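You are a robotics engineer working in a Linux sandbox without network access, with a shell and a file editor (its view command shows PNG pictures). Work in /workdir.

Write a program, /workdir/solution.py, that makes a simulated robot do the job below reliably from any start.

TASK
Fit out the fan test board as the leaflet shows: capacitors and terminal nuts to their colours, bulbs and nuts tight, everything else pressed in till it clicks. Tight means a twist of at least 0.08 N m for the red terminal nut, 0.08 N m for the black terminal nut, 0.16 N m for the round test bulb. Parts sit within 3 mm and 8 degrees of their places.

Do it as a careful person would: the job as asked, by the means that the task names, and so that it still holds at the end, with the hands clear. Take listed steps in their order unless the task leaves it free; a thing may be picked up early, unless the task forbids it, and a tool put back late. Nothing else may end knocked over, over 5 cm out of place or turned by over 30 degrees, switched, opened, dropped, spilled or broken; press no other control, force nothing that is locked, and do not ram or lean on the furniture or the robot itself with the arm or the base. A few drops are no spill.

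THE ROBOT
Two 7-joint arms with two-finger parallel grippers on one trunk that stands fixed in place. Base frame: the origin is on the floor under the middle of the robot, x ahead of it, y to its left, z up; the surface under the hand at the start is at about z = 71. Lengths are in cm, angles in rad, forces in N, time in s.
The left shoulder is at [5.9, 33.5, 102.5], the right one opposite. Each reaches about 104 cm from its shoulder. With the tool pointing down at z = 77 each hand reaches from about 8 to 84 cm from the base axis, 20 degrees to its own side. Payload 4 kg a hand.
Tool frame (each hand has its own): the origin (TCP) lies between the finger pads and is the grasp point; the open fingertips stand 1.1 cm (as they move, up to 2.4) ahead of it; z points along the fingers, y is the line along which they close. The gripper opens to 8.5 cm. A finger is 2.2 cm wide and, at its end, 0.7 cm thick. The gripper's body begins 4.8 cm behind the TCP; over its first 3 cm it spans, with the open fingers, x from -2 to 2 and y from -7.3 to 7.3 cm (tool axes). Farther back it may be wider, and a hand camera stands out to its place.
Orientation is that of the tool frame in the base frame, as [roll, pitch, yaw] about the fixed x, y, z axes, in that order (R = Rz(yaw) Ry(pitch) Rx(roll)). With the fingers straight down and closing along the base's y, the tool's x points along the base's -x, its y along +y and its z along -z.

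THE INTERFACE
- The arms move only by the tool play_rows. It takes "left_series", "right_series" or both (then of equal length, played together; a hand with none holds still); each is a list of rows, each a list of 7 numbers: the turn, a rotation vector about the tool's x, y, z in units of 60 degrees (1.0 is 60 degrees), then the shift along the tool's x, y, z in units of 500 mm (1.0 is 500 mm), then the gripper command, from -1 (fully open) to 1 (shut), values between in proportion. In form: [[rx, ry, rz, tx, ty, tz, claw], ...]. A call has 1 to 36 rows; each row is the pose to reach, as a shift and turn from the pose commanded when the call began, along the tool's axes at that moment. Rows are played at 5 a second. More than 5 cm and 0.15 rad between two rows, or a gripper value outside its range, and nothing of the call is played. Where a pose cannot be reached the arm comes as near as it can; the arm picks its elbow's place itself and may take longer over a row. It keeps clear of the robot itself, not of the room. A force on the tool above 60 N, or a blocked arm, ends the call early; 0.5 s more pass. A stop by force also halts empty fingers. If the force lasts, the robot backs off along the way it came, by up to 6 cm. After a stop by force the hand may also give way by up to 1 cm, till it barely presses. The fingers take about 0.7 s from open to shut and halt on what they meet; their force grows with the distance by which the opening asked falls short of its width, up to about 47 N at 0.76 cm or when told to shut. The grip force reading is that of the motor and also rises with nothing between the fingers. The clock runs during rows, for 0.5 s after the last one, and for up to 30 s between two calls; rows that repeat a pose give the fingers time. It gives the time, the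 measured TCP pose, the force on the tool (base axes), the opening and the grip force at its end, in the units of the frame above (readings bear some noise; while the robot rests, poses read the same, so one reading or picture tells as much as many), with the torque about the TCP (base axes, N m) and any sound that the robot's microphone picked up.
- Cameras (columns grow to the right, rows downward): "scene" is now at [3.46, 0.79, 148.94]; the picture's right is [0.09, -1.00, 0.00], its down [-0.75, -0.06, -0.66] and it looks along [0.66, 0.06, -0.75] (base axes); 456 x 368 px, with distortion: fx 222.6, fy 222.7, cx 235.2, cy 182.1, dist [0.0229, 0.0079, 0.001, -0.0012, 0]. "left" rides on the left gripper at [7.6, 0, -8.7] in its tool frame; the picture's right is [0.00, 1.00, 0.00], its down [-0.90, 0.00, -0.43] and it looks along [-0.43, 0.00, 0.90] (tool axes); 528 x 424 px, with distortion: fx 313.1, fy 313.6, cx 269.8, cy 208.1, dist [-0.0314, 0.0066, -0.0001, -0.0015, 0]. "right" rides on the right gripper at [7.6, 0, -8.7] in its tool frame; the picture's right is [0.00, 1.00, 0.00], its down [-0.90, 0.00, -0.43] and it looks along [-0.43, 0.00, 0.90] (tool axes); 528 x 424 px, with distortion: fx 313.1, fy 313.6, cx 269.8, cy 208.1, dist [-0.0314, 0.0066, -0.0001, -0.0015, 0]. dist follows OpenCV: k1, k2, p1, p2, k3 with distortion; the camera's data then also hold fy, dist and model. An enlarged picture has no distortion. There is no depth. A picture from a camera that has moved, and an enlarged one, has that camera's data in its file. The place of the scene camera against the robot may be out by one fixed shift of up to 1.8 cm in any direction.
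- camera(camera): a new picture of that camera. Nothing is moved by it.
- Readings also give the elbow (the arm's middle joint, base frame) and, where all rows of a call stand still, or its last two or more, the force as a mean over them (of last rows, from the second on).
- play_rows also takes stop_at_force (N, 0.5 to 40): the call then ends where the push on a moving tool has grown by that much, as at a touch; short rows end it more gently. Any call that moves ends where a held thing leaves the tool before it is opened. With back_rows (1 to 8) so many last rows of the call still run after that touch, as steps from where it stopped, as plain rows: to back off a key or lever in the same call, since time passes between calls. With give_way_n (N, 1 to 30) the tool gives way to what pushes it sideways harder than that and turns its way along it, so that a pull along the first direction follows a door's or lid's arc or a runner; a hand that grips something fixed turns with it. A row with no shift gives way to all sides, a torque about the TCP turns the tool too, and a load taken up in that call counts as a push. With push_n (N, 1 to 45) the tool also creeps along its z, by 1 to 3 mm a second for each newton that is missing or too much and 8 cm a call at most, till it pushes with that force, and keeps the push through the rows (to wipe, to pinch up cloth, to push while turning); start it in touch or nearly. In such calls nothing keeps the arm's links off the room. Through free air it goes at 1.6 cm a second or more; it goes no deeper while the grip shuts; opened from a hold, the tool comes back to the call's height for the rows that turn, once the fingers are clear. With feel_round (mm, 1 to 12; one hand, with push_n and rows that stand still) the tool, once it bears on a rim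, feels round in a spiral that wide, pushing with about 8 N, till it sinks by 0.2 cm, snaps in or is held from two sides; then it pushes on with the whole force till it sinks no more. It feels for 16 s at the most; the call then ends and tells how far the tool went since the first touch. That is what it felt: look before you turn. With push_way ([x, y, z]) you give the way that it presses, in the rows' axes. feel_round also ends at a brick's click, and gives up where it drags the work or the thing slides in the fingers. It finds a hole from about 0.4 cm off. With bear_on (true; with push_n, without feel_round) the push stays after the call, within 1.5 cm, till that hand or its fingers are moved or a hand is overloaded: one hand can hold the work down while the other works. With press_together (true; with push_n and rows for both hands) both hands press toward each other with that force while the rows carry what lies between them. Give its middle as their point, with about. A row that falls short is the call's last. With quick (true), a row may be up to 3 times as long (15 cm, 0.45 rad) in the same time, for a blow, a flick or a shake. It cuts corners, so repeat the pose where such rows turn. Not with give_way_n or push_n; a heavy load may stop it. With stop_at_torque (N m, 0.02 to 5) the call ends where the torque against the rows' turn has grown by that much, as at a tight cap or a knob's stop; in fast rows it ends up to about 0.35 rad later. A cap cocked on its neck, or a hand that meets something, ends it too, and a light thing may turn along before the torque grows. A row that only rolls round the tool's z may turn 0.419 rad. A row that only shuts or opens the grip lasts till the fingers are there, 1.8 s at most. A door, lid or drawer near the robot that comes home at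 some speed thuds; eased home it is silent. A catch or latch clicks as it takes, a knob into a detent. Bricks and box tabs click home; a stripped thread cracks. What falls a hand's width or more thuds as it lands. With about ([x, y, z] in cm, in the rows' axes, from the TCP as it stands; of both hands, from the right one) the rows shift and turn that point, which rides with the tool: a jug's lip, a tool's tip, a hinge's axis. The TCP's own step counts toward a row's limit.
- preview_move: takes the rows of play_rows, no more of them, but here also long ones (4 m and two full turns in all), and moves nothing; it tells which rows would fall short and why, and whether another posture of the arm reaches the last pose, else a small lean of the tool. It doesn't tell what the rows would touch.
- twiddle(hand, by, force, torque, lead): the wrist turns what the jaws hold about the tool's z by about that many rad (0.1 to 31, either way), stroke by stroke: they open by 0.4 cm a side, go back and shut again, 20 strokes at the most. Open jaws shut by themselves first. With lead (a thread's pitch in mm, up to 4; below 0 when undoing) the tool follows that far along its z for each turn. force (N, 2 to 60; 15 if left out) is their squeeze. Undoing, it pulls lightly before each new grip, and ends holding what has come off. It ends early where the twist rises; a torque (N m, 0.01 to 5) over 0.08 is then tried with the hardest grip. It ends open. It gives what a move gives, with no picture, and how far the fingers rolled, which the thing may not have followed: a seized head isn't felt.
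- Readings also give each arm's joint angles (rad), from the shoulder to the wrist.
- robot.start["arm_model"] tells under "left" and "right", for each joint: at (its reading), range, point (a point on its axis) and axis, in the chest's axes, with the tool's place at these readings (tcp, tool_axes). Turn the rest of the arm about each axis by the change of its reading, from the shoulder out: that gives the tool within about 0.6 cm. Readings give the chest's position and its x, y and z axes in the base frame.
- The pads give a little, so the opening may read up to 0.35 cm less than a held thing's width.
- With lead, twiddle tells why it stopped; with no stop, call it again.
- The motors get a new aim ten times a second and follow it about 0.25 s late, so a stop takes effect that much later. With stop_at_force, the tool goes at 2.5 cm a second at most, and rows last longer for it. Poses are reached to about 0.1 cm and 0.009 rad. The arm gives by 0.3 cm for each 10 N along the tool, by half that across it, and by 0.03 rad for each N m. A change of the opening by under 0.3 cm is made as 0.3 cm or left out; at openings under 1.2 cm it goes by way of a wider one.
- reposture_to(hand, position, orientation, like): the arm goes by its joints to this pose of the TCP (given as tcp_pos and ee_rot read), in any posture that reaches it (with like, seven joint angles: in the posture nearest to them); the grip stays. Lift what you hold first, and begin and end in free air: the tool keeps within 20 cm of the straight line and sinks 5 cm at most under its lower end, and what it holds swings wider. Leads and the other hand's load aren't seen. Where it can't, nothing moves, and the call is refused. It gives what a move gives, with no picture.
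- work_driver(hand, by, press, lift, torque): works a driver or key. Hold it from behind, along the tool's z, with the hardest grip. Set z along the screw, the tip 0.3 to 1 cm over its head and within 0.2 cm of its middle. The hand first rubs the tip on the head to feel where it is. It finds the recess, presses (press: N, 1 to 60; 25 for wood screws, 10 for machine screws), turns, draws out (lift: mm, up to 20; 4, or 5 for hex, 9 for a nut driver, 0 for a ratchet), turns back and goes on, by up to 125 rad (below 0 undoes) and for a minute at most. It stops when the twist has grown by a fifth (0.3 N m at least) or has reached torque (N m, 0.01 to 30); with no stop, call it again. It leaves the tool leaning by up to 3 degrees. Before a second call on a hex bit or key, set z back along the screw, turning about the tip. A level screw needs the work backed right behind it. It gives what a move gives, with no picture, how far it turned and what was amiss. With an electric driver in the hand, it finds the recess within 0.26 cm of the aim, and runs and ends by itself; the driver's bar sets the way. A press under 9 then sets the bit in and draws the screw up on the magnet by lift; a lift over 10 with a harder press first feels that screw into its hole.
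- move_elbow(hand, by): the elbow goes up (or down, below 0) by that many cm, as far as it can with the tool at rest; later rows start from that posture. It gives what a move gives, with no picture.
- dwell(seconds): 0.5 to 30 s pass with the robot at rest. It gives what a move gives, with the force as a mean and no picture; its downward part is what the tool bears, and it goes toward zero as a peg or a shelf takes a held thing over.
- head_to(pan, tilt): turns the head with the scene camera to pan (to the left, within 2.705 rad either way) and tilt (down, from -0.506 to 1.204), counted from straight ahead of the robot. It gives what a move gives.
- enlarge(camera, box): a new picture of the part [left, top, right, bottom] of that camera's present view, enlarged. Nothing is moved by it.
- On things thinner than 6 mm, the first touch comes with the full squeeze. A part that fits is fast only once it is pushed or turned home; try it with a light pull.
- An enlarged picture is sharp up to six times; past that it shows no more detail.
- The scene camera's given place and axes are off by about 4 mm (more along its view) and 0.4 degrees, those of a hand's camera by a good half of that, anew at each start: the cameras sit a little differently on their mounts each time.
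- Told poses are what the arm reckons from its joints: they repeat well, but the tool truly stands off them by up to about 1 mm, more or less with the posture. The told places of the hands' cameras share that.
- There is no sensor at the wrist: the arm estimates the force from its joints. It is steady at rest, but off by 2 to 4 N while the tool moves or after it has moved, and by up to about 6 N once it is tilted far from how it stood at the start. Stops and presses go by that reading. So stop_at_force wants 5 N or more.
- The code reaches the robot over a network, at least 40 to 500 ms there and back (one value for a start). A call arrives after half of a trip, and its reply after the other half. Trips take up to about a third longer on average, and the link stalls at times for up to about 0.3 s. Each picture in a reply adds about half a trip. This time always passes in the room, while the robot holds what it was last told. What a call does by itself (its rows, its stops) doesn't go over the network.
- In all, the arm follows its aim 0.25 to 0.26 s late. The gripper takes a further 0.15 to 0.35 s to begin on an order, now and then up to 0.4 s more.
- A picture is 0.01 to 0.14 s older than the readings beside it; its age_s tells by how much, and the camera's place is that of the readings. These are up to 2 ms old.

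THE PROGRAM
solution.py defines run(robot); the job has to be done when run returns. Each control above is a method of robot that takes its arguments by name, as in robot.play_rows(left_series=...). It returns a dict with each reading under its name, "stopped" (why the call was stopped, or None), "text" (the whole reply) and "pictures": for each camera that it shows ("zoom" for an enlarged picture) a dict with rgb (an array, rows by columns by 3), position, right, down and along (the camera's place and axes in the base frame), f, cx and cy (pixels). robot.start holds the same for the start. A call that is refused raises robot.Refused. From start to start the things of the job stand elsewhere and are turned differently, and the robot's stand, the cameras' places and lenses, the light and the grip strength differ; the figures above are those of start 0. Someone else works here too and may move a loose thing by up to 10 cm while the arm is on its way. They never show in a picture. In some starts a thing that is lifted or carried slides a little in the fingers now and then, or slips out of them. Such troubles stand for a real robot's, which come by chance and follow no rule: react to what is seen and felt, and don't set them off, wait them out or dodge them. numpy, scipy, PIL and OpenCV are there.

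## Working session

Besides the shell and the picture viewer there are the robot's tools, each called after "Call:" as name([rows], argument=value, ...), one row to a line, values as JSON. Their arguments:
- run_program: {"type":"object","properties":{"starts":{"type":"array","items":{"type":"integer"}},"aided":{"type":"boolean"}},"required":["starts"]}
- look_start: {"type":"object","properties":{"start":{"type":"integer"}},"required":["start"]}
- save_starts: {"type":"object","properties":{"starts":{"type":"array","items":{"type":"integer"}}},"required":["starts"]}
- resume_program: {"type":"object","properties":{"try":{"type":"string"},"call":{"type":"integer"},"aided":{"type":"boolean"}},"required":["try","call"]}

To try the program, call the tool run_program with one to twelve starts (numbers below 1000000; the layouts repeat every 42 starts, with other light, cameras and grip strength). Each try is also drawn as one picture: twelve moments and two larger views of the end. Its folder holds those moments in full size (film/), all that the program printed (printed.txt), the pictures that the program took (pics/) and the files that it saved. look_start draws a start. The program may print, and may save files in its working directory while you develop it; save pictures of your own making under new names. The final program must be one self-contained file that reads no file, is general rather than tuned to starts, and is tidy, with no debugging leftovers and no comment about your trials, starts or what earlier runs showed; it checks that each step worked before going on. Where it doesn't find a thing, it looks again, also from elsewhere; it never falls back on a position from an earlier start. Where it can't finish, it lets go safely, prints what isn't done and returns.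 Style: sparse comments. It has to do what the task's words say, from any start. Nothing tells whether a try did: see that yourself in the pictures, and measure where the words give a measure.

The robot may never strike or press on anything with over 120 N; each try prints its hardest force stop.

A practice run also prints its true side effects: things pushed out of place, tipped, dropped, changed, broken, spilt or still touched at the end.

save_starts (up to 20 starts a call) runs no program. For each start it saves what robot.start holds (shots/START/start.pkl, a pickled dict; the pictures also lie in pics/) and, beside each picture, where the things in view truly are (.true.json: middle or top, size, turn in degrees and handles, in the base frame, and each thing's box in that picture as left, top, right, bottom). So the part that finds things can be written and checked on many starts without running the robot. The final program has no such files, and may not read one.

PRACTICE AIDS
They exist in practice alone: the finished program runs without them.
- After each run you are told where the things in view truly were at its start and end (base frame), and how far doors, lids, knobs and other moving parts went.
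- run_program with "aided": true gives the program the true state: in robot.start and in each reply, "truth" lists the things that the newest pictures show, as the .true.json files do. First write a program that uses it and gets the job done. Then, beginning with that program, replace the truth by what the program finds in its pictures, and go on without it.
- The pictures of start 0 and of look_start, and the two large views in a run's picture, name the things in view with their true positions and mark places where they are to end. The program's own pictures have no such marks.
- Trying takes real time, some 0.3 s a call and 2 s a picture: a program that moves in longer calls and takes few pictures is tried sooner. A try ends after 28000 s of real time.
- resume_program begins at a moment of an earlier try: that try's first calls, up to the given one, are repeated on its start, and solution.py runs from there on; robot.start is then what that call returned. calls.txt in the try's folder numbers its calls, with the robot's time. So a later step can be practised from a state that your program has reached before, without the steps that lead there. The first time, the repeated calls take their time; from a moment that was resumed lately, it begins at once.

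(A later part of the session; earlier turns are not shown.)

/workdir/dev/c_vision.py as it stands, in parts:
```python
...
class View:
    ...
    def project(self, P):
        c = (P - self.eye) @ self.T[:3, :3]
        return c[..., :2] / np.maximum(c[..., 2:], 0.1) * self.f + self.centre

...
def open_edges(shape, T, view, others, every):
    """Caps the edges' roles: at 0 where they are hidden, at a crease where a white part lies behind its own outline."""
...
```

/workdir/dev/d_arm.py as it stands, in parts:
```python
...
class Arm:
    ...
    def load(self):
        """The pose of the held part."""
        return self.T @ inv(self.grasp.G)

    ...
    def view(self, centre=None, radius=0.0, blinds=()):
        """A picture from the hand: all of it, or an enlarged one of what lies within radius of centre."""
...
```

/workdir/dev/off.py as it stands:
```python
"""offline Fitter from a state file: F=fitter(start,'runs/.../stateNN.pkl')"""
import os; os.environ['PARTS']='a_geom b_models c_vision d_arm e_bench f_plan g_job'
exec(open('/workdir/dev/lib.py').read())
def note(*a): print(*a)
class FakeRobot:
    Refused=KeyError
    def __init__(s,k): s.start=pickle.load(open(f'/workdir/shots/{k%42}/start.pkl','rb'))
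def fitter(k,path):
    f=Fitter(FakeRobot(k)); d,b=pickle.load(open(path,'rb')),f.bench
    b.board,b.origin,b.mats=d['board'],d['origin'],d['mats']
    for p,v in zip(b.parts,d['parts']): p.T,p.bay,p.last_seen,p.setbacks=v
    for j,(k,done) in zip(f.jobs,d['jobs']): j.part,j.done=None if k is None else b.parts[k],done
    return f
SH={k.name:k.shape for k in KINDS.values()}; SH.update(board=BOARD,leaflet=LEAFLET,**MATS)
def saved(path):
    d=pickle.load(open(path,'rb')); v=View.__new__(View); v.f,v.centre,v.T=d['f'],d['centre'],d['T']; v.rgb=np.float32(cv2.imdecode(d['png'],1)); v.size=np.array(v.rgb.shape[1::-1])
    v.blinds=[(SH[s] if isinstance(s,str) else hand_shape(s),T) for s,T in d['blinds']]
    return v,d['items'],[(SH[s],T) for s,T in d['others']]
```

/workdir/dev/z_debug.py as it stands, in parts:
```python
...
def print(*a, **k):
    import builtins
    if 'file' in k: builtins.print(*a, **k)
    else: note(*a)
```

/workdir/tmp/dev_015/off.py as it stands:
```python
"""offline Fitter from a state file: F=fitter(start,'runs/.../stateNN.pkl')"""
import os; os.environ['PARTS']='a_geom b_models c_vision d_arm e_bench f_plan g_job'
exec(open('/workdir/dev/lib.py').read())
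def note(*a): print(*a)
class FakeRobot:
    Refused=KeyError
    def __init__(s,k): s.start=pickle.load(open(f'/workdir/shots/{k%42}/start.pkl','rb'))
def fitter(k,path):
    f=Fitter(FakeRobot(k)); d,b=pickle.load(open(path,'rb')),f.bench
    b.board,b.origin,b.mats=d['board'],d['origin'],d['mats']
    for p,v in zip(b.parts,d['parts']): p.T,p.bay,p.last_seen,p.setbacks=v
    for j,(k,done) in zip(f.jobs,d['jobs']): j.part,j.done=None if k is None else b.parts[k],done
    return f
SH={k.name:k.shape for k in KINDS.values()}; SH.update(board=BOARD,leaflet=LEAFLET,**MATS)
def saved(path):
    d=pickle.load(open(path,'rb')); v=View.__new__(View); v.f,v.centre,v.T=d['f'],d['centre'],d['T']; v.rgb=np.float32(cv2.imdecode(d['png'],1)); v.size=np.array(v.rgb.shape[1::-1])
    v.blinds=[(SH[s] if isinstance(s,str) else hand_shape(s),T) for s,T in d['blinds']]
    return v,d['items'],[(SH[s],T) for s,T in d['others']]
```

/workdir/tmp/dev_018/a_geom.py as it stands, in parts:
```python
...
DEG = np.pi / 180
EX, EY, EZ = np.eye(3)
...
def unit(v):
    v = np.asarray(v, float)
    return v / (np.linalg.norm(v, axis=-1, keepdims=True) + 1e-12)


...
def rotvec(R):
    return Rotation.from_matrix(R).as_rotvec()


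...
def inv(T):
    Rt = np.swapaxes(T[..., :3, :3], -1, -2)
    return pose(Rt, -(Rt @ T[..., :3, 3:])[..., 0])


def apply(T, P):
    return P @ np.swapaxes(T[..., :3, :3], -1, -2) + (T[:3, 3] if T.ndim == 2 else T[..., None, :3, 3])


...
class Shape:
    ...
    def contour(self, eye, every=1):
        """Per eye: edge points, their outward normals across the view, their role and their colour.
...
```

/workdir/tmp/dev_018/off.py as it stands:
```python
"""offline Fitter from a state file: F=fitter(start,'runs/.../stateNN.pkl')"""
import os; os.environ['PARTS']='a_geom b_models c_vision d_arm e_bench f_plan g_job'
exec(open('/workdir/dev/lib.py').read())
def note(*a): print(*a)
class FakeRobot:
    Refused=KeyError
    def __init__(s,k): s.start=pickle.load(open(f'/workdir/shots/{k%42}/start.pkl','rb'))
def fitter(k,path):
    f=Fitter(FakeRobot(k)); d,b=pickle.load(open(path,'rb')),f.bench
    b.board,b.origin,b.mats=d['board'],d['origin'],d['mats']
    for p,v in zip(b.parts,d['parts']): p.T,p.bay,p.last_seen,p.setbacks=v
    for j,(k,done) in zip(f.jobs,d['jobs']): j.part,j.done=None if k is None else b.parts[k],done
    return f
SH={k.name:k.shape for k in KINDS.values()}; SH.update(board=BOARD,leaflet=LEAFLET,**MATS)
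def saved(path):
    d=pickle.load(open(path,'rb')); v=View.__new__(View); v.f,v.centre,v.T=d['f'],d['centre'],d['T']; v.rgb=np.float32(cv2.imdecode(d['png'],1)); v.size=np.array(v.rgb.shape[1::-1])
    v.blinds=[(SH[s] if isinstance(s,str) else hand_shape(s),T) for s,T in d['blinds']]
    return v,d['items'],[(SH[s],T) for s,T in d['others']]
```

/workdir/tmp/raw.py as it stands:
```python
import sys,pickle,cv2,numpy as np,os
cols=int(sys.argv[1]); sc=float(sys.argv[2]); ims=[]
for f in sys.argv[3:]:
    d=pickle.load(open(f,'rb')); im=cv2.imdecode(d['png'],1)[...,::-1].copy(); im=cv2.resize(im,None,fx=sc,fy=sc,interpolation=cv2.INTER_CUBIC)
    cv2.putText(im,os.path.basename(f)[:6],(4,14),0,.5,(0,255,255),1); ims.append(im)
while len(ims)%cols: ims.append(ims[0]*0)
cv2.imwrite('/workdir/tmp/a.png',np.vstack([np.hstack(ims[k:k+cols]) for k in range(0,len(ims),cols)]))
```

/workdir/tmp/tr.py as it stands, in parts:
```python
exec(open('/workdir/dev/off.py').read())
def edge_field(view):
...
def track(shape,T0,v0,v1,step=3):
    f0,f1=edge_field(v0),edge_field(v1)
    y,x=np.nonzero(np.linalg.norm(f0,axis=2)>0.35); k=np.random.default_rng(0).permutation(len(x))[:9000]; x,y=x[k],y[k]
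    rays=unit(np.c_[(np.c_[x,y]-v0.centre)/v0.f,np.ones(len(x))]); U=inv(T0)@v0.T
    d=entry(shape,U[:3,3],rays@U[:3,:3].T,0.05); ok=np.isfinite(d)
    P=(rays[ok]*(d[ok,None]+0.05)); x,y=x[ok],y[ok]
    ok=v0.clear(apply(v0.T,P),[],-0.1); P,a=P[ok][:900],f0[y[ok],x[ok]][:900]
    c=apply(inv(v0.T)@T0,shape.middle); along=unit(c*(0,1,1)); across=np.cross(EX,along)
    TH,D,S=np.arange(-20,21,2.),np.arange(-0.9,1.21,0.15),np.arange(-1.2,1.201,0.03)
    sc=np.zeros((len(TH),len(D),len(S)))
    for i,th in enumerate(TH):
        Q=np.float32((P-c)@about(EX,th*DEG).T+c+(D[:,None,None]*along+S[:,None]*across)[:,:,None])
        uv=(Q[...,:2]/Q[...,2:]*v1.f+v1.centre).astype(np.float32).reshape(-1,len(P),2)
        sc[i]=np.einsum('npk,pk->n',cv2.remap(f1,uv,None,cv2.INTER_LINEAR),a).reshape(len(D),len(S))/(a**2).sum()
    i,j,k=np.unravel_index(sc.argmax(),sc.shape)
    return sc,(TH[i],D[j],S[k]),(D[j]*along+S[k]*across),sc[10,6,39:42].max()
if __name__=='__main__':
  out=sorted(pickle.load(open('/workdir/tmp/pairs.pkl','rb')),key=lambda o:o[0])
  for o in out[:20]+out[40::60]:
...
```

View /workdir/tmp/a.png

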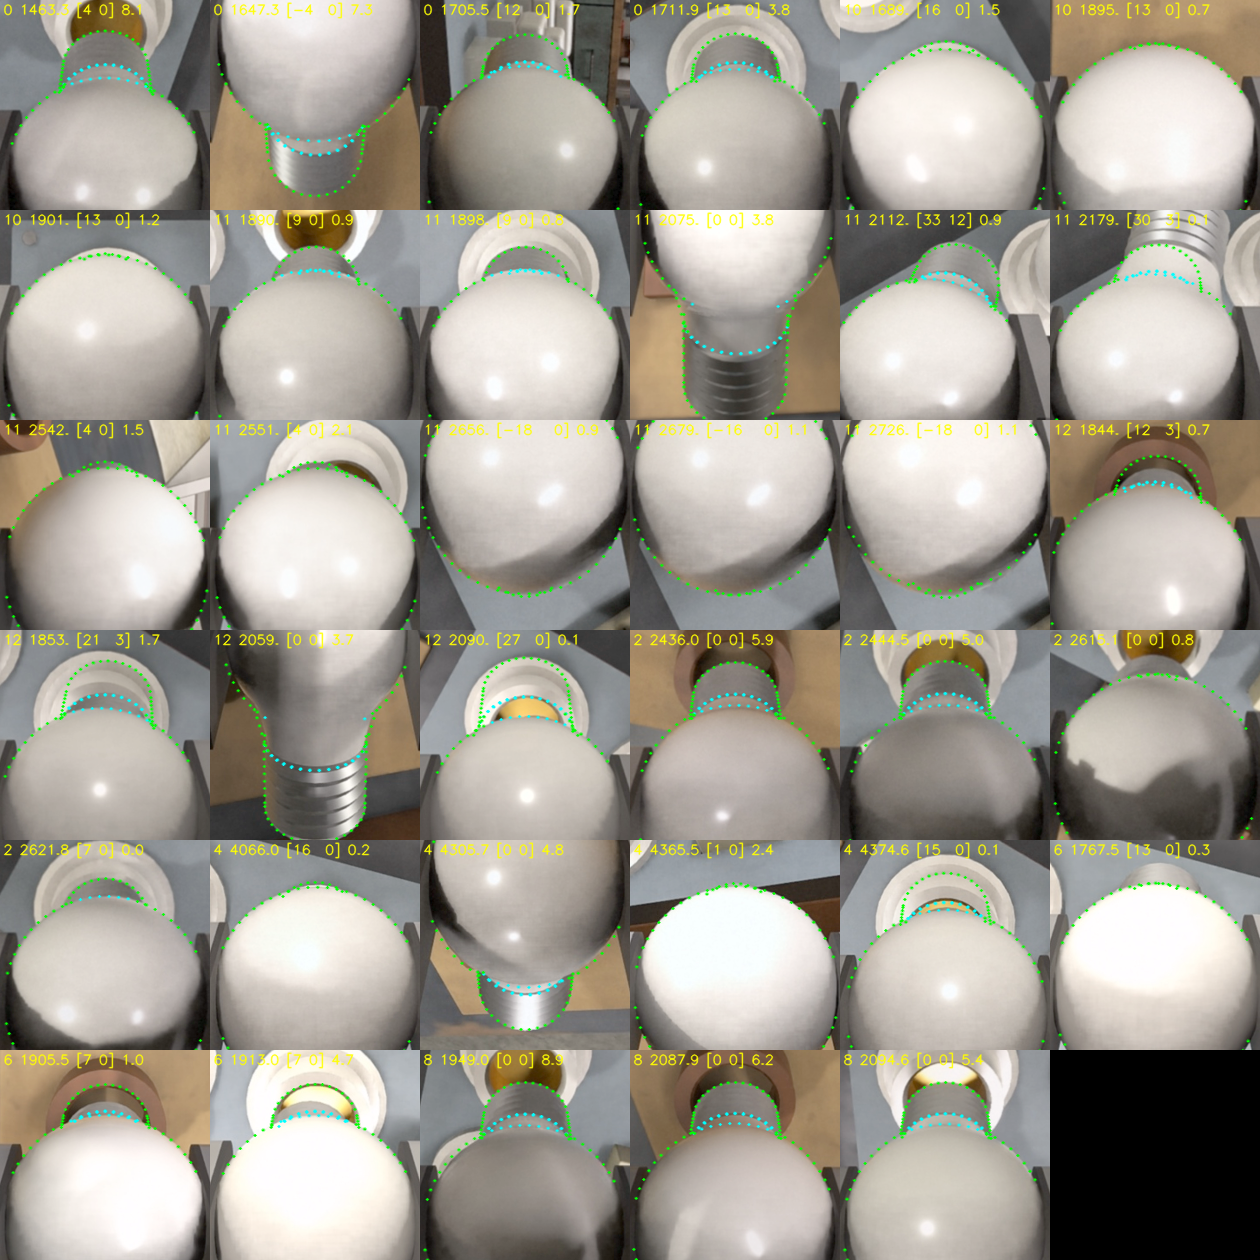

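```bash
cd /workdir && sed -i 's/im=cv2.resize(im,None,fx=sc,fy=sc,interpolation=cv2.INTER_CUBIC)/im=cv2.resize(im,(int(528*sc),int(424*sc)),interpolation=cv2.INTER_CUBIC)/' tmp/raw.py && cat > tmp/tr2.py <<'EOF'
exec(open('/workdir/dev/off.py').read())
def edge_field(view):
    light = np.log(view.rgb + 20)
    gx, gy = (cv2.Sobel(cv2.GaussianBlur(light, (0, 0), 1.0), cv2.CV_32F, *d, scale=0.125) for d in ((1, 0), (0, 1)))
    xx, xy, yy = (gx * gx).sum(2), (gx * gy).sum(2), (gy * gy).sum(2)
    return np.dstack([xx - yy, 2 * xy]) / (xx + yy + EPS ** 2)[..., None]
EPS=float(sys.argv[1])
def slide(shape, T, before, view):
    P, M, role, _ = shape.contour(apply(inv(T), before.eye))
    seen = np.minimum(role, open_edges(shape, T, before, (), 1)) > 0
    P = apply(inv(before.T) @ T, (P[seen] + np.linspace(-0.1, 0.1, 9)[:, None, None] * M[seen]).reshape(-1, 3))
    if not len(P): return 1,1,np.zeros(3)
    along = unit(P.mean(0) * (0, 1, 1))
    shifts = np.array([a * along + b * np.cross(EX, along) for a in np.arange(-7, 8) * 0.125 for b in np.arange(-36, 37) * 0.025])
    def read(v, Q):
        return cv2.remap(edge_field(v), np.float32(v.project(apply(v.T, Q))), None, cv2.INTER_LINEAR)
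    pattern = read(before, P[None])[0]
    match = np.einsum("npk,pk->n", read(view, P + shifts[:, None]), pattern) / ((pattern ** 2).sum() + 1e-9)
    match -= 0.05*np.linalg.norm(shifts,axis=1)
    return match[np.linalg.norm(shifts,axis=1)<0.14].max(), match.max(), shifts[match.argmax()]
out=sorted(pickle.load(open('/workdir/tmp/pairs.pkl','rb')),key=lambda o:o[0]); R=[]
for o in out:
    v0,it0,_=saved(o[4]); v1,it1,_=saved(o[5]); t0=time.time()
    stay,top,d=slide(SH[o[3]],it0[0][1],v0,v1); tool0,tool1=v0.blinds[0][1],v1.blinds[0][1]; C=(inv(tool0)@v0.T)[:3,:3]
    A,B=inv(tool0)@it0[0][1],inv(tool1)@it1[0][1]; mid=SH[o[3]].middle
    R.append((stay-top,' '.join(map(str,[o[5][14:36],o[3][:7],'old %.2f max %.2f stay %.2f'%(o[0],top,stay),'d',(C@d)[[0,2]],'| model',(apply(B,mid)-apply(A,mid))[[0,2]],round(rotvec(B[:3,:3]@A[:3,:3].T)[1]/DEG),'| down',-tool0[2,[0,2]].round(1),-tool1[2,[0,2]].round(1)]))))
print(time.time()-t0)
for r in sorted(R)[:26]: print(r[1])
EOF
OMP_NUM_THREADS=1 python3 tmp/tr2.py 0.015; python3 tmp/raw.py 3 0.6 $(ls runs/020_start2/dbg/{107,116,143,164,168}*{board,inspect}.pkl 2>/dev/null | awk 'NR%2==1' | head -6)
```

```text
0.12868261337280273
020_start12/dbg/0259.9 rocker old -0.16 max 0.60 stay 0.06 d [0.11 0.26] | model [0.13 0.24] 0 | down [0. 1.] [0.4 0.5]
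020_start6/dbg/1261.5_ link old 0.35 max 0.69 stay 0.34 d [0.29 0.19] | model [0.24 0.28] 1 | down [-0.  1.] [0.4 0.3]
020_start6/dbg/0983.2_ fuse old 0.57 max 0.69 stay 0.43 d [0.05 0.64] | model [0.06 0.69] 3 | down [0. 1.] [0. 1.]
020_start2/dbg/1048.8_ fuse old 0.66 max 0.70 stay 0.54 d [-0.01  0.46] | model [-0.09  0.58] 1 | down [0. 1.] [-0.3  0.9]
018_start15/dbg/0216.7 bulb old 0.85 max 0.91 stay 0.79 d [-0.08  0.26] | model [-0.    0.05] -2 | down [-0.5  0.9] [-0.5  0.9]
020_start6/dbg/1152.0_ fuse old 0.87 max 0.43 stay 0.31 d [0.07 0.49] | model [0.09 0.32] -9 | down [0.3 0.3] [0. 1.]
020_start4/dbg/0937.9_ fuse old 1.00 max 0.59 stay 0.52 d [-0.27  0.42] | model [0.49 0.18] 22 | down [0.1 1. ] [0.2 0.3]
018_start17/dbg/0534.0 red nut old 0.53 max 0.39 stay 0.32 d [ 0.43 -0.3 ] | model [0.02 0.08] 0 | down [-0.  1.] [-0.2  1. ]
018_start9/dbg/0644.5_ black n old 0.22 max 0.26 stay 0.20 d [-0.11  0.38] | model [0.09 0.14] 0 | down [0. 1.] [-0.  1.]
020_start6/dbg/1060.3_ fuse old 0.67 max 0.51 stay 0.46 d [0.01 0.3 ] | model [0.07 0.08] 0 | down [0.9 0.3] [0. 1.]
020_start2/dbg/1794.3_ fuse old 0.82 max 0.57 stay 0.52 d [0.06 0.31] | model [0.09 0.29] 4 | down [0.8 0.6] [0. 1.]
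020_start8/dbg/0936.7_ fuse old 1.00 max 0.79 stay 0.75 d [ 0.12 -0.23] | model [-0.01  0.  ] 0 | down [-0.  1.] [-0.4  0.9]
018_start9/dbg/0600.6_ black n old 0.35 max 0.42 stay 0.39 d [ 0.17 -0.03] | model [0.07 0.08] 0 | down [-0.  1.] [-0.  1.]
020_start8/dbg/1378.9_ fuse old 1.00 max 0.50 stay 0.47 d [-0.24 -0.18] | model [-0.52  0.11] 1 | down [0.1 1. ] [-0.4  0.9]
020_start2/dbg/1041.4_ fuse old 1.00 max 0.52 stay 0.50 d [-0.65  0.61] | model [-0.65  0.1 ] -20 | down [0.7 0.6] [0. 1.]
020_start10/dbg/1519.9 black n old 0.51 max 0.50 stay 0.48 d [ 0.01 -0.15] | model [-0.04 -0.07] 0 | down [0. 1.] [-0.  1.]
018_start17/dbg/0529.0 red nut old 0.76 max 0.32 stay 0.31 d [-0.18  0.33] | model [-0.15  0.29] -12 | down [-0.  1.] [-0.  1.]
020_start12/dbg/1355.0 link old 0.82 max 0.69 stay 0.68 d [-0.05  0.27] | model [0.03 0.05] 0 | down [0.9 0.4] [-0.  1.]
020_start4/dbg/0950.4_ fuse old 1.00 max 0.74 stay 0.72 d [ 0.17 -0.34] | model [-0.01  0.01] 0 | down [-0.  1.] [-0.4  0.9]
018_start17/dbg/0573.5 red nut old 0.85 max 0.35 stay 0.34 d [-0.11  0.23] | model [0.04 0.11] 0 | down [-0.1  1. ] [0. 1.]
020_start2/dbg/1032.7_ fuse old 1.00 max 0.55 stay 0.54 d [-0.29  0.41] | model [0.54 0.09] 20 | down [0. 1.] [0.7 0.6]
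018_start17/dbg/0198.8 lens old 1.00 max 0.67 stay 0.67 d [-0.17  0.19] | model [-0.01  0.01] 0 | down [-0.9  0.3] [-0.3  1. ]
020_start8/dbg/1374.7_ fuse old 1.00 max 0.46 stay 0.45 d [-0.   -0.16] | model [-0.09  0.63] 3 | down [-1.   0.2] [0. 1.]
020_start10/dbg/0678.8 white c old 1.00 max 0.76 stay 0.75 d [-0.13  0.21] | model [-0.01 -0.04] 0 | down [-0.5  0.9] [0.2 0.5]
020_start4/dbg/1109.3_ fuse old 0.83 max 0.83 stay 0.83 d [-0.15  0.05] | model [-0.04 -0.06] 0 | down [-0.3  1. ] [-0.3  1. ]
020_start8/dbg/1376.5_ fuse old 1.00 max 0.55 stay 0.55 d [-0.19 -0.29] | model [ 0.22 -0.31] -25 | down [0. 1.] [0.1 1. ]
```

View /workdir/tmp/a.png

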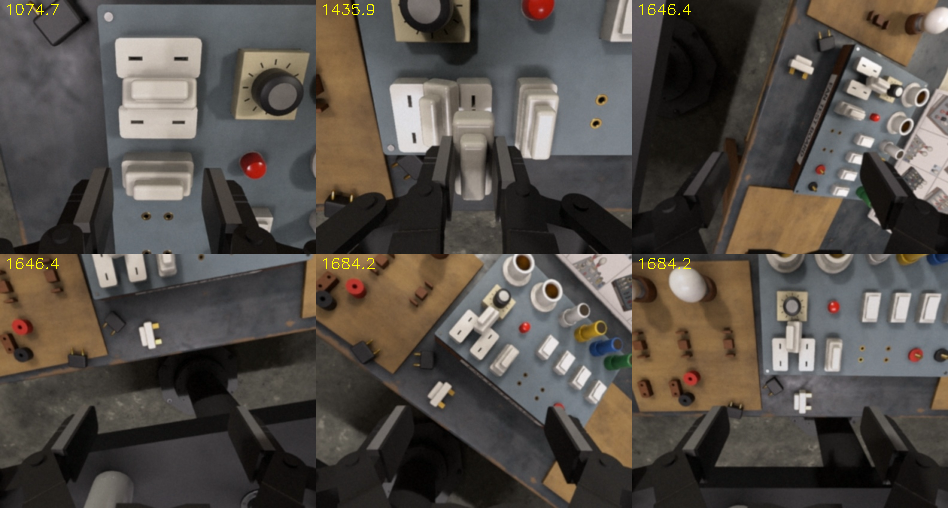

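```bash
cd /workdir; ls; ls dev; wc -l dev/*.py; cat dev/mk.py
```

```text
__pycache__
data
dev
pics
runs
shots
solution.py
start0
tmp
a_geom.py
b_models.py
c_vision.py
d_arm.py
ds.py
e_bench.py
f_plan.py
g_job.py
lg.sh
lib.py
measure.py
mini.py
mk.py
mk.sh
mont.py
off.py
ortho.py
z_debug.py
zm.py
   277 dev/a_geom.py
   170 dev/b_models.py
   327 dev/c_vision.py
   257 dev/d_arm.py
     7 dev/ds.py
   204 dev/e_bench.py
   473 dev/f_plan.py
   616 dev/g_job.py
    38 dev/lib.py
    84 dev/measure.py
    47 dev/mini.py
    15 dev/mk.py
    14 dev/mont.py
    18 dev/off.py
    13 dev/ortho.py
    68 dev/z_debug.py
    10 dev/zm.py
  2638 total
#!/usr/bin/env python3
"""mk.py [final] [start=kinds ...] [state=path]"""
import sys,re,pickle,py_compile
src=''.join(open(f'/workdir/dev/{f}.py').read() for f in 'a_geom b_models c_vision d_arm e_bench f_plan g_job'.split())
if 'final' in sys.argv:
    src=''.join(l for l in src.splitlines(True) if not l.rstrip().endswith('#D'))
    src=re.sub(r'\n{4,}','\n\n\n',src)
else:
    cfg={'only':{}}
    for a in sys.argv[1:]:
        k,v=a.split('=')
        if k.isdigit(): cfg['only'][int(round(pickle.load(open(f'/workdir/shots/{k}/start.pkl','rb'))['left_tcp_pos'][0]*100))]=v.replace(',',' ')
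        else: cfg[k]=v
    src+=open('/workdir/dev/z_debug.py').read()+f'CFG = {cfg!r}\n'
open('/workdir/solution.py','w').write(src); py_compile.compile('/workdir/solution.py',doraise=True); print(len(src.splitlines()),'lines')
```

```bash
cd /workdir; cat dev/a_geom.py dev/b_models.py
```

```text
"""Fits out the fan test board: finds the parts with the hand cameras, turns them upright and seats them."""
import contextlib
import functools
import itertools

import cv2
import numpy as np
from scipy.spatial import ConvexHull
from scipy.spatial.transform import Rotation

DEG = np.pi / 180
EX, EY, EZ = np.eye(3)

# Log ratios red to green and green to blue, their spreads, and the range of brightness.
PALETTE = {"any": (0, 0, 99, 99, 0, 999), "white": (0.04, 0.04, 0.06, 0.08, 105, 999),
           "cream": (0.1, 0.22, 0.08, 0.09, 70, 999), "black": (0.07, 0.04, 0.12, 0.15, 0, 95),
           "red": (1.15, 0.25, 0.33, 0.25, 0, 999), "yellow": (0.23, 1.2, 0.12, 0.33, 40, 999),
           "blue": (-0.42, -0.43, 0.22, 0.2, 0, 999), "green": (-0.52, 0.45, 0.22, 0.2, 0, 999),
           "brass": (0.25, 0.78, 0.13, 0.25, 0, 999), "steel": (0.06, 0.05, 0.13, 0.15, 45, 999),
           "brown": (0.5, 0.4, 0.12, 0.18, 0, 130), "plate": (-0.045, -0.04, 0.05, 0.05, 70, 210),
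           "mat": (0.25, 0.37, 0.07, 0.1, 45, 180), "dark": (0.1, 0.12, 0.2, 0.3, 0, 85)}
COLOURS = list(PALETTE)


# ---------------------------------------------------------------- poses

def unit(v):
    v = np.asarray(v, float)
    return v / (np.linalg.norm(v, axis=-1, keepdims=True) + 1e-12)


def turn(v):
    return Rotation.from_rotvec(v).as_matrix()


def about(axis, a):
    return turn(np.multiply.outer(np.asarray(a, float), axis))


def yaws(step, span=360):
    return about(EZ, np.arange(0, span, step) * DEG)


def rotvec(R):
    return Rotation.from_matrix(R).as_rotvec()


def angle(a, b):
    return float(np.arccos(np.clip(unit(a) @ unit(b), -1, 1)))


def swing(a, b):
    """The shortest rotation that takes direction a to direction b."""
    return turn(unit(np.cross(a, b)) * angle(a, b))


def pose(R=None, p=(0, 0, 0)):
    R = np.eye(3) if R is None else np.asarray(R)
    p = np.asarray(p, float)
    T = np.zeros(np.broadcast_shapes(R.shape[:-2], p.shape[:-1]) + (4, 4))
    T[..., :3, :3], T[..., :3, 3], T[..., 3, 3] = R, p, 1
    return T


def shift(x=0.0, y=0.0, z=0.0):
    return pose(None, (x, y, z))


def moved(T, d):
    return pose(T[:3, :3], T[:3, 3] + d)


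def inv(T):
    Rt = np.swapaxes(T[..., :3, :3], -1, -2)
    return pose(Rt, -(Rt @ T[..., :3, 3:])[..., 0])


def apply(T, P):
    return P @ np.swapaxes(T[..., :3, :3], -1, -2) + (T[:3, 3] if T.ndim == 2 else T[..., None, :3, 3])


def frame(z, y):
    z = unit(z)
    y = unit(y - z * (z @ y))
    return np.stack([np.cross(y, z), y, z], 1)


def gap(A, B):
    return float(np.linalg.norm(A[:3, 3] - B[:3, 3])), float(np.linalg.norm(rotvec(A[:3, :3].T @ B[:3, :3])))


def between(A, B, t):
    return pose(A[:3, :3] @ turn(rotvec(A[:3, :3].T @ B[:3, :3]) * t), A[:3, 3] + (B[:3, 3] - A[:3, 3]) * t)


def spaced(length, step, least=1):
    n = max(least, int(round(length / step + 0.013)))
    return (np.arange(n) + 0.5) / n


# ---------------------------------------------------------------- shapes

class Shape:
    """A rigid thing made of convex pieces, with the edges and the coloured skin that a camera sees of it."""

    def __init__(self, step=0.22):
        self.step = step
        self.hulls, self.corners, self.edge_rows, self.limb_rows, self.skin_rows = [], [], [], [], []
        self.globe = None

    def _hull(self, V):
        planes = ConvexHull(V).equations
        self.hulls.append(planes[np.unique(planes.round(4), axis=0, return_index=True)[1]])
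        self.corners.append(np.asarray(V))

    def _edges(self, P, T, n1, n2, colour, radius=0.0, flat=False):
        rows = np.zeros((len(P), 15))
        for k, v in enumerate((P, T, n1, n2)):
            rows[:, 3 * k:3 * k + 3] = v
        rows[:, 12:] = radius, flat, COLOURS.index(colour)
        self.edge_rows.append(rows)

    def _skin(self, P, n, colour, weight=1):
        rows = np.zeros((len(P), 8))
        rows[:, :3], rows[:, 3:6], rows[:, 6:] = P, n, (COLOURS.index(colour), weight)
        self.skin_rows.append(rows)

    def line(self, a, b, n1, n2, colour, radius=0.0, flat=False):
        a, b = np.asarray(a, float), np.asarray(b, float)
        t = spaced(np.linalg.norm(b - a), self.step)[:, None]
        self._edges(a + (b - a) * t, unit(b - a), n1, n2, colour, radius, flat)

    def block(self, size, centre, colour, radius=0.0, R=np.eye(3), edges=True):
        half, centre = np.array(size) / 2, np.asarray(centre, float)
        signs = np.array(list(itertools.product((-1, 1), repeat=3)))
        bevels = np.eye(3) if radius else [0]
        self._hull(centre + np.concatenate([signs * (half - radius + radius * b) for b in bevels]) @ R.T)
        if not edges:
            return self
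        core = R * (half - radius)
        for i, j, k in ((0, 1, 2), (1, 2, 0), (2, 0, 1)):
            for a, b in itertools.product((-1, 1), repeat=2):
                mid = centre + a * core[:, j] + b * core[:, k]
                self.line(mid - core[:, i], mid + core[:, i], a * R[:, j], b * R[:, k], colour, radius)
            u, v = (2 * spaced(size[m], 2.2 * self.step) - 1 for m in (j, k))
            patch = np.array([s * core[:, j] + t * core[:, k] for s in u for t in v])
            for a in (-1, 1):
                self._skin(centre + a * half[i] * R[:, i] + patch, a * R[:, i], colour)
        return self

    def _round(self, r, step):
        phi = 2 * np.pi * spaced(2 * np.pi * r, step, 8)
        return np.stack([np.cos(phi), np.sin(phi), 0 * phi], 1)

    def lathe(self, profile, colour, at=(0, 0), hull=True, bare=()):
        """A solid of revolution; the profile lists (radius, height) from the bottom up."""
        at = np.array([*at, 0.0])
        pts = np.array([(0, profile[0][1]), *profile, (0, profile[-1][1])], float)
        d = np.diff(pts, axis=0)
        normals = unit(np.stack([d[:, 1], -d[:, 0]], 1))
        if hull:
            self._hull(np.concatenate([at + self._round(1, 0.39) * r + z * EZ for r, z in profile]))
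        for k, (nr, nz) in enumerate(normals):
            length = np.linalg.norm(d[k])
            if k and pts[k, 0] > 0.1 and normals[k - 1] @ normals[k] < 0.9:
                e = self._round(pts[k, 0], self.step)
                self._edges(at + e * pts[k, 0] + pts[k, 1] * EZ, np.cross(EZ, e),
                            e * normals[k - 1, 0] + EZ * normals[k - 1, 1], e * nr + EZ * nz, colour)
            if length < 0.05:
                continue
            if nr > 0.05:
                for r, z in pts[k] + d[k] * spaced(length, self.step)[:, None]:
                    self.limb_rows += [[*at[:2], r, z, nr, nz, side, COLOURS.index(colour)] for side in (-1, 1)]
            if k not in bare and length > 0.25:
                for r, z in pts[k] + d[k] * spaced(length, 2.2 * self.step)[:, None]:
                    e = self._round(r, 2.2 * self.step)
                    self._skin(at + e * r + z * EZ, e * nr + EZ * nz, colour)
        return self

    def ball(self, r, z, colour):
        k = np.arange(160) + 0.5
        up, phi = 1 - k / 80, k * np.pi * (3 - 5 ** 0.5)
        n = np.stack([np.sqrt(1 - up ** 2) * np.cos(phi), np.sqrt(1 - up ** 2) * np.sin(phi), up], 1)
        self._hull(n * r + z * EZ)
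        self._skin(n * r + z * EZ, n, colour)
        self.globe = (r, z * EZ, COLOURS.index(colour))
        return self

    def disc(self, r, z, colour, at=(0, 0), up=1, weight=0, rim=True):
        """A round patch or the mouth of a hole on a level face; weight is how much its colour counts."""
        e, at = self._round(r, self.step), np.array([*at, z])
        if rim:
            self._edges(at + e * r, np.cross(up * EZ, e), up * EZ, up * EZ, colour, flat=True)
        if weight:
            self._skin(at + self._round(r / 2, self.step) * r / 2, up * EZ, colour, weight)
        return self

    def window(self, size, centre, colour, corner=0.0, grain=0.0):
        """A rectangular patch or the mouth of a slot on a level face; grain spaces its skin."""
        half = np.array([*size, 0.0]) / 2
        for out in (EX, EY, -EX, -EY):
            mid, along = centre + half * out, (half - corner) * np.cross(EZ, out)
            self.line(mid - along, mid + along, EZ, EZ, colour, flat=True)
        if grain:
            patch = itertools.product(2 * spaced(size[0], grain) - 1, 2 * spaced(size[1], grain) - 1, [0])
            self._skin(centre + half * np.array(list(patch)), EZ, colour)
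        return self

    def finish(self):
        def outside(P):
            return ~np.any([(P @ h[:, :3].T + h[:, 3]).max(1) < -0.01 for h in self.hulls], 0)

        def stack(rows, n):
            return np.vstack([np.zeros((0, n))] + [np.atleast_2d(r) for r in rows])

        e, s = stack(self.edge_rows, 15), stack(self.skin_rows, 8)
        self.edges = e[outside(e[:, :3] + unit(e[:, 6:9] + e[:, 9:12]) * (e[:, 12:13] + 0.05))]
        self.skin = s[outside(s[:, :3] + s[:, 3:6] * 0.05)]
        self.limbs = stack(self.limb_rows, 8)
        self.points = np.concatenate(self.corners)
        self.low, self.high = self.points.min(0), self.points.max(0)
        self.middle = (self.low + self.high) / 2
        self.reach = np.linalg.norm(self.points - self.middle, axis=1).max()
        self.centres = np.array([V.mean(0) for V in self.corners])
        self.radii = np.array([np.linalg.norm(V - V.mean(0), axis=1).max() for V in self.corners])
        return self

    def hides(self, P, eye, margin=0.03):
        """Which points lie behind or inside the shape, seen from eye; a negative margin grows the shape."""
        hidden, ray, to = np.zeros(len(P), bool), eye - P, eye - self.centres
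        near = (to ** 2).sum(1) - (unit(ray) @ to.T) ** 2 < (self.radii + abs(margin)) ** 2
        for k in np.nonzero(near.any(0))[0]:
            h, i = self.hulls[k], near[:, k]
            d, v = P[i] @ h[:, :3].T + h[:, 3] + margin, ray[i] @ h[:, :3].T
            t = -d / np.where(np.abs(v) < 1e-9, 1e-9, v)
            hidden[i] |= np.where(v < 0, t, 0).max(1).clip(0) < np.where(v >= 0, t, 1).min(1).clip(None, 1)
        return hidden

    def distance(self, P):
        return np.min([(P @ h[:, :3].T + h[:, 3]).max(-1) for h in self.hulls], 0)

    def contour(self, eye, every=1):
        """Per eye: edge points, their outward normals across the view, their role and their colour.

        The role is 0 for unseen, 1 for a crease, 2 for a mark and 3 for the outline."""
        eye = eye[..., None, :]
        e, m = self.edges[::every], self.limbs[(np.arange(len(self.limbs)) // 2) % every == 0]
        ray = unit(eye - e[:, :3])
        s1, s2 = (ray * e[:, 6:9]).sum(-1), (ray * e[:, 9:12]).sum(-1)
        rim = (s1 > 0) != (s2 > 0)
        role = np.where(rim, 3, np.where(np.minimum(s1, s2) > 0.12, 1 + e[:, 13], 0))
        out = unit(np.where(rim, np.abs(s2), 1)[..., None] * e[:, 6:9]
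                   + np.where(rim, np.abs(s1), 1)[..., None] * e[:, 9:12])
        across = np.cross(e[:, 3:6], ray)
        role = np.where((across ** 2).sum(-1) > 0.08, role, 0)
        across = unit(across) * np.where(((across * out).sum(-1) < 0) & (e[:, 13] == 0), -1, 1)[..., None]
        d = eye[..., :2] - m[:, :2]
        rho = np.linalg.norm(d, axis=-1) + 1e-9
        c = (m[:, 2] - m[:, 5] / m[:, 4] * (eye[..., 2] - m[:, 3])) / rho
        phi = np.arctan2(d[..., 1], d[..., 0]) + m[:, 6] * np.arccos(c.clip(-1, 1))
        cos, sin = np.cos(phi), np.sin(phi)
        limb = np.stack([m[:, 0] + m[:, 2] * cos, m[:, 1] + m[:, 2] * sin, m[:, 3] + 0 * cos], -1)
        normal = np.stack([m[:, 4] * cos, m[:, 4] * sin, m[:, 5] + 0 * cos], -1)
        found = [(e[:, :3] + out * e[:, 12:13], across, role, e[:, 14]),
                 (limb, normal, np.where(np.abs(c) < 0.995, 3, 0), m[:, 7])]
        if self.globe:
            r, centre, colour = self.globe
            ray, ring = unit(eye - centre), self._round(r, self.step * every)
            side = unit(np.cross(ray, [0.013, 0.007, 1]))
            s = r / np.linalg.norm(eye - centre, axis=-1, keepdims=True)
            normal = (ring[:, :1] * side + ring[:, 1:2] * np.cross(ray, side)) * np.sqrt(1 - s * s) + ray * s
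            limb = centre + r * normal
            found.append((limb, normal, np.where(normal[..., 2] > -0.75, 3, 0), np.full(len(ring), colour)))
        P, M, role, colour = zip(*found)
        return (np.concatenate(P, -2), np.concatenate(M, -2),
                np.concatenate(role, -1).astype(int), np.concatenate(colour).astype(int))



# ---------------------------------------------------------------- the things of the job

ROW = 7.2
BAYS = -0.4 - 4.3 * np.arange(4)
FUSE_BAYS = 4.6 + 4.2 * np.arange(3)
TERMINALS = {"red": -9.2, "black": -13.5}
SOCKETS = (5.5, 12.2)
RING_COLOURS = ("white", "yellow", "blue", "green")
TABLE_HEIGHT, BOARD_HEIGHT, MAT_HEIGHT = 71.0, 4.5, 0.8


def board_shape():
    """Origin in the middle of the plate's top, x away from the robot."""
    s = Shape(0.3).block((22, 32, BOARD_HEIGHT), (0, 0, -BOARD_HEIGHT / 2), "any", edges=False)
    s.window((22, 32), (0, 0, 0), "plate", 0.6, 2.0).window((4.02, 4.42), (0, 11.2, 0), "brown", 0.1, 1.2)
    s.disc(0.6, 0.01, "any", (0, 5)).disc(0.9, 0.01, "any", (0, 5))
    for y, colour in zip(BAYS, RING_COLOURS):
        s.window((4.02, 2.22), (0, y, 0), "brown", 0.1, 1.1)
        s.lathe([(1.5, 0), (1.5, 1.4)], colour, (ROW, y), bare=(0, 2)).disc(1.22, 1.4, "any", (ROW, y))
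    for y, x in itertools.product(BAYS[:2], (-0.95, 0.95)):
        s.disc(0.19, 0.01, "any", (x - ROW, y)).disc(0.41, 0.01, "brass", (x - ROW, y))
    for colour, y in TERMINALS.items():
        s.lathe([(1.1, 0), (1.1, 0.5)], colour, (-ROW, y)).lathe([(0.3, 0.5), (0.3, 1.8)], "brass", (-ROW, y))
    for y in FUSE_BAYS:
        s.block((5.2, 2.4, 1.4), (-ROW, y, 0.7), "any", edges=False)
        s.window((5.2, 2.4), (-ROW, y, 1.4), "white", 0.4, 1.2)
    for y in SOCKETS:
        s.lathe([(2.7, 0), (2.7, 0.4)], "white", (ROW, y)).lathe([(1.9, 0.4), (1.9, 2.95)], "white", (ROW, y), bare=(2,))
        s.disc(1.47, 2.95, "any", (ROW, y))
    return s.finish()


def rocker_shape():
    s = Shape().block((4.0, 2.2, 2.6), (0, 0, 1.3), "white", 0.06)
    for k in (-1, 1):
        s.block((1.9, 1.6, 0.6), (0.6 * k, 0, 2.68), "white", R=turn(-0.13 * k * EY))
    return s.finish()


def regulator_shape():
    s = Shape().block((4.0, 4.4, 2.6), (0, 0, 1.3), "cream", 0.06)
    return s.lathe([(0.3, 2.6), (0.3, 3.8)], "steel").finish()


def knob_shape():
    s = Shape(0.18).lathe([(1.3, 0), (1.22, 1.68), (0.98, 1.8)], "black", bare=(3,))
    return s.disc(0.79, 1.8, "white", weight=3).finish()


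def lens_shape():
    s = Shape(0.14).lathe([(0.5, 0), (0.6, 0.1), (0.6, 0.97)], "black")
    return s.lathe([(0.85, 0.97), (0.85, 1.9), (0.62, 2.45), (0.1, 2.6)], "red").finish()


def capacitor_shape(colour):
    s = Shape().lathe([(1.2, 0), (1.2, 4.44), (1.07, 4.6)], colour, bare=(0, 3))
    return s.disc(0.98, 4.6, "dark", weight=8).disc(0.98, 0, colour, up=-1, weight=8, rim=False).finish()


def fuse_shape():
    s = Shape(0.2).block((4.6, 2.0, 1.4), (0, 0, 0.7), "white", 0.3).block((3.3, 1.2, 1.3), (0, 0, 1.75), "white", 0.3)
    for x in (-1.4, 1.4):
        s.block((0.8, 0.12, 1.3), (x, 0, -0.45), "brass")
    return s.finish()


def link_shape():
    s = Shape(0.18).block((3.2, 1.4, 2.3), (0, 0, 1.05), "black", 0.25)
    for x in (-0.95, 0.95):
        s.lathe([(0.08, -1.3), (0.19, -1.1), (0.19, 0.1)], "brass", (x, 0))
    return s.finish()


def nut_shape(colour):
    s = Shape(0.18).lathe([(1.24, 0), (1.24, 1.6)], colour)
    return s.disc(0.41, 1.6, "any").disc(0.41, 0, "any", up=-1).finish()


def bulb_shape():
    s = Shape(0.22).lathe([(0.45, 0), (1.3, 0.68), (1.3, 2.56)], "steel").lathe([(1.28, 2.56), (1.63, 3.9)], "white")
    return s.ball(2.25, 5.35, "white").finish()


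MAT_SIZE = (27.0, 25.5)
HOLDERS = {"lens": [(-7.5, -7.5)], "fuse": [(0.5, -8), (0.5, 0), (0.5, 8)], "link": [(-8, 3.5), (-8, 9.5)],
           "bulb": [(9.5, -5), (9.5, 5)]}


def mat_shape(side):
    """Origin in the middle of the top; the holders stand on it."""
    s = Shape(0.4).block((*MAT_SIZE, MAT_HEIGHT), (0, 0, -MAT_HEIGHT / 2), "any", edges=False)
    s.window(MAT_SIZE, (0, 0, 0), "mat", 0.3, 2.5)
    if side == "right":
        return s.block((2.6, 2.6, 1.05), (*HOLDERS["lens"][0], 0.525), "brown", 0.1).finish()
    for (x, y), (dx, length) in itertools.product(HOLDERS["fuse"], ((-2.12, 0.4), (0, 1.6), (2.12, 0.4))):
        s.block((length, 1.6, 1.3), (x + dx, y, 0.65), "brown", 0.08)
    for at in HOLDERS["link"]:
        s.block((3.4, 1.6, 1.3), (*at, 0.65), "brown", 0.1)
    for at in HOLDERS["bulb"]:
        s.lathe([(1.97, 0), (1.97, 2.0)], "brown", at, bare=(0, 2))
    return s.finish()


def fingertip(opening):
    """How far the fingertips stand ahead of the TCP."""
    return 1.08 + 0.95 * (np.sqrt(5.715 ** 2 - (opening / 2 - 0.49) ** 2) - 4.3)


def hand_boxes(opening):
    """The gripper as boxes (size, centre, axes) in the tool frame, the fingers first."""
    def bar(a, b, width, thickness):
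        a, b = np.array([0, *a]), np.array([0, *b])
        return (width, thickness, np.linalg.norm(b - a) + 0.6 * thickness), (a + b) / 2, frame(b - a, np.cross(b - a, EX))

    h, t, crank, level = opening / 2, fingertip(opening), (8.5 - opening) / 8.5 * 0.8 - 0.12, np.eye(3)
    boxes = []
    for s in (-1, 1):
        heel, knee = (s * (h + 2.57), t - 5.1), (s * (3.06 + 3.17 * np.cos(crank)), 3.17 * np.sin(crank) - 8.36)
        boxes += [((2.2, 0.75, 3.75), (0, s * (h + 0.375), t - 1.875), level),
                  ((1.4, 0.6, 3.95), (0, s * (h + 1.0), t - 2.325), level),
                  bar((s * (h + 0.9), t - 4.2), heel, 2.7, 1.5), bar((s * (h + 0.8), t - 4.5), (s * 1.32, -7.76), 3.9, 1.2),
                  bar(heel, knee, 2.7, 1.4), bar(knee, (s * 3.06, -8.36), 2.0, 1.4)]
    boxes += [((4.0, 7.5, 4), (0, 0, -8.6), level), ((7.2, 7.2, 5), (0, 0, -11.4), level),
              ((8.4, 8.4, 16), (0, 0, -22), level), ((2.6, 2.6, 2.6), (8.2, 0, -9.9), turn(-0.445 * EY)),
              ((4.6, 1.2, 1.0), (5.4, 0, -11.6), turn(-0.5 * EY)), ((4.4, 9.2, 2.6), (6, 0, -15.4), level),
              ((2.2, 3.6, 3.8), (-4.9, 0, -10), level)]
    return [tuple(np.array(v, float) for v in box) for box in boxes]


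@functools.lru_cache(None)
def hand_shape(opening):
    s = Shape()
    for size, centre, R in hand_boxes(opening)[:13]:
        s.block(size, centre, "any", R=R, edges=False)
    return s.finish()


UPRIGHT, ON_SIDE, ON_END, UPSIDE_DOWN = np.eye(3), turn(90 * DEG * EX), turn(90 * DEG * EY), turn(180 * DEG * EX)


class Kind:
    """A sort of part, with the ways it may lie: the usual ones and those after a fall."""

    def __init__(self, name, shape, colour, is_round, usual, fallen, in_holder=None):
        self.name, self.shape, self.colour, self.round = name, shape, COLOURS.index(colour), is_round
        self.family = name.split()[-1]
        self.usual, self.rests, self.in_holder = usual, usual + fallen, in_holder
        self.twins = pose(yaws(15 if is_round else 180))
        inside = np.stack(np.meshgrid(*[np.arange(a + 0.1, b, 0.25) for a, b in zip(shape.low, shape.high)]), -1)
        self.core = inside[shape.distance(inside) < -0.2]

    def differ(self, A, B):
        """The shift and the turn between two poses, leaving out what makes no difference to the part."""
        turned = angle(A[:3, 2], B[:3, 2]) if self.round else min(gap(A @ S, B)[1] for S in self.twins)
        return np.linalg.norm(apply(A, self.shape.middle) - apply(B, self.shape.middle)), turned


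KINDS = {k.name: k for k in [
    Kind("rocker", rocker_shape(), "white", False, [UPRIGHT, ON_SIDE], [ON_END, UPSIDE_DOWN]),
    Kind("regulator", regulator_shape(), "cream", False, [UPRIGHT], [ON_SIDE, ON_END, turn(148 * DEG * EX)]),
    Kind("knob", knob_shape(), "black", True, [UPRIGHT], [ON_SIDE, UPSIDE_DOWN]),
    Kind("lens", lens_shape(), "red", True, [ON_SIDE], [UPRIGHT], 0.05),
    *[Kind(c + " capacitor", capacitor_shape(c), c, True, [ON_SIDE, UPRIGHT], [UPSIDE_DOWN]) for c in RING_COLOURS],
    Kind("fuse", fuse_shape(), "white", False, [ON_SIDE], [ON_END, UPSIDE_DOWN, turn(48 * DEG * EX)], 1.3),
    Kind("link", link_shape(), "black", False, [ON_SIDE], [ON_END, UPSIDE_DOWN], 1.3),
    *[Kind(c + " nut", nut_shape(c), c, True, [UPRIGHT], [ON_SIDE]) for c in ("red", "black")],
    Kind("bulb", bulb_shape(), "white", True, [turn(79 * DEG * EX)], [], 0.1)]}
BOARD, MATS = board_shape(), {side: mat_shape(side) for side in ("right", "left")}
```

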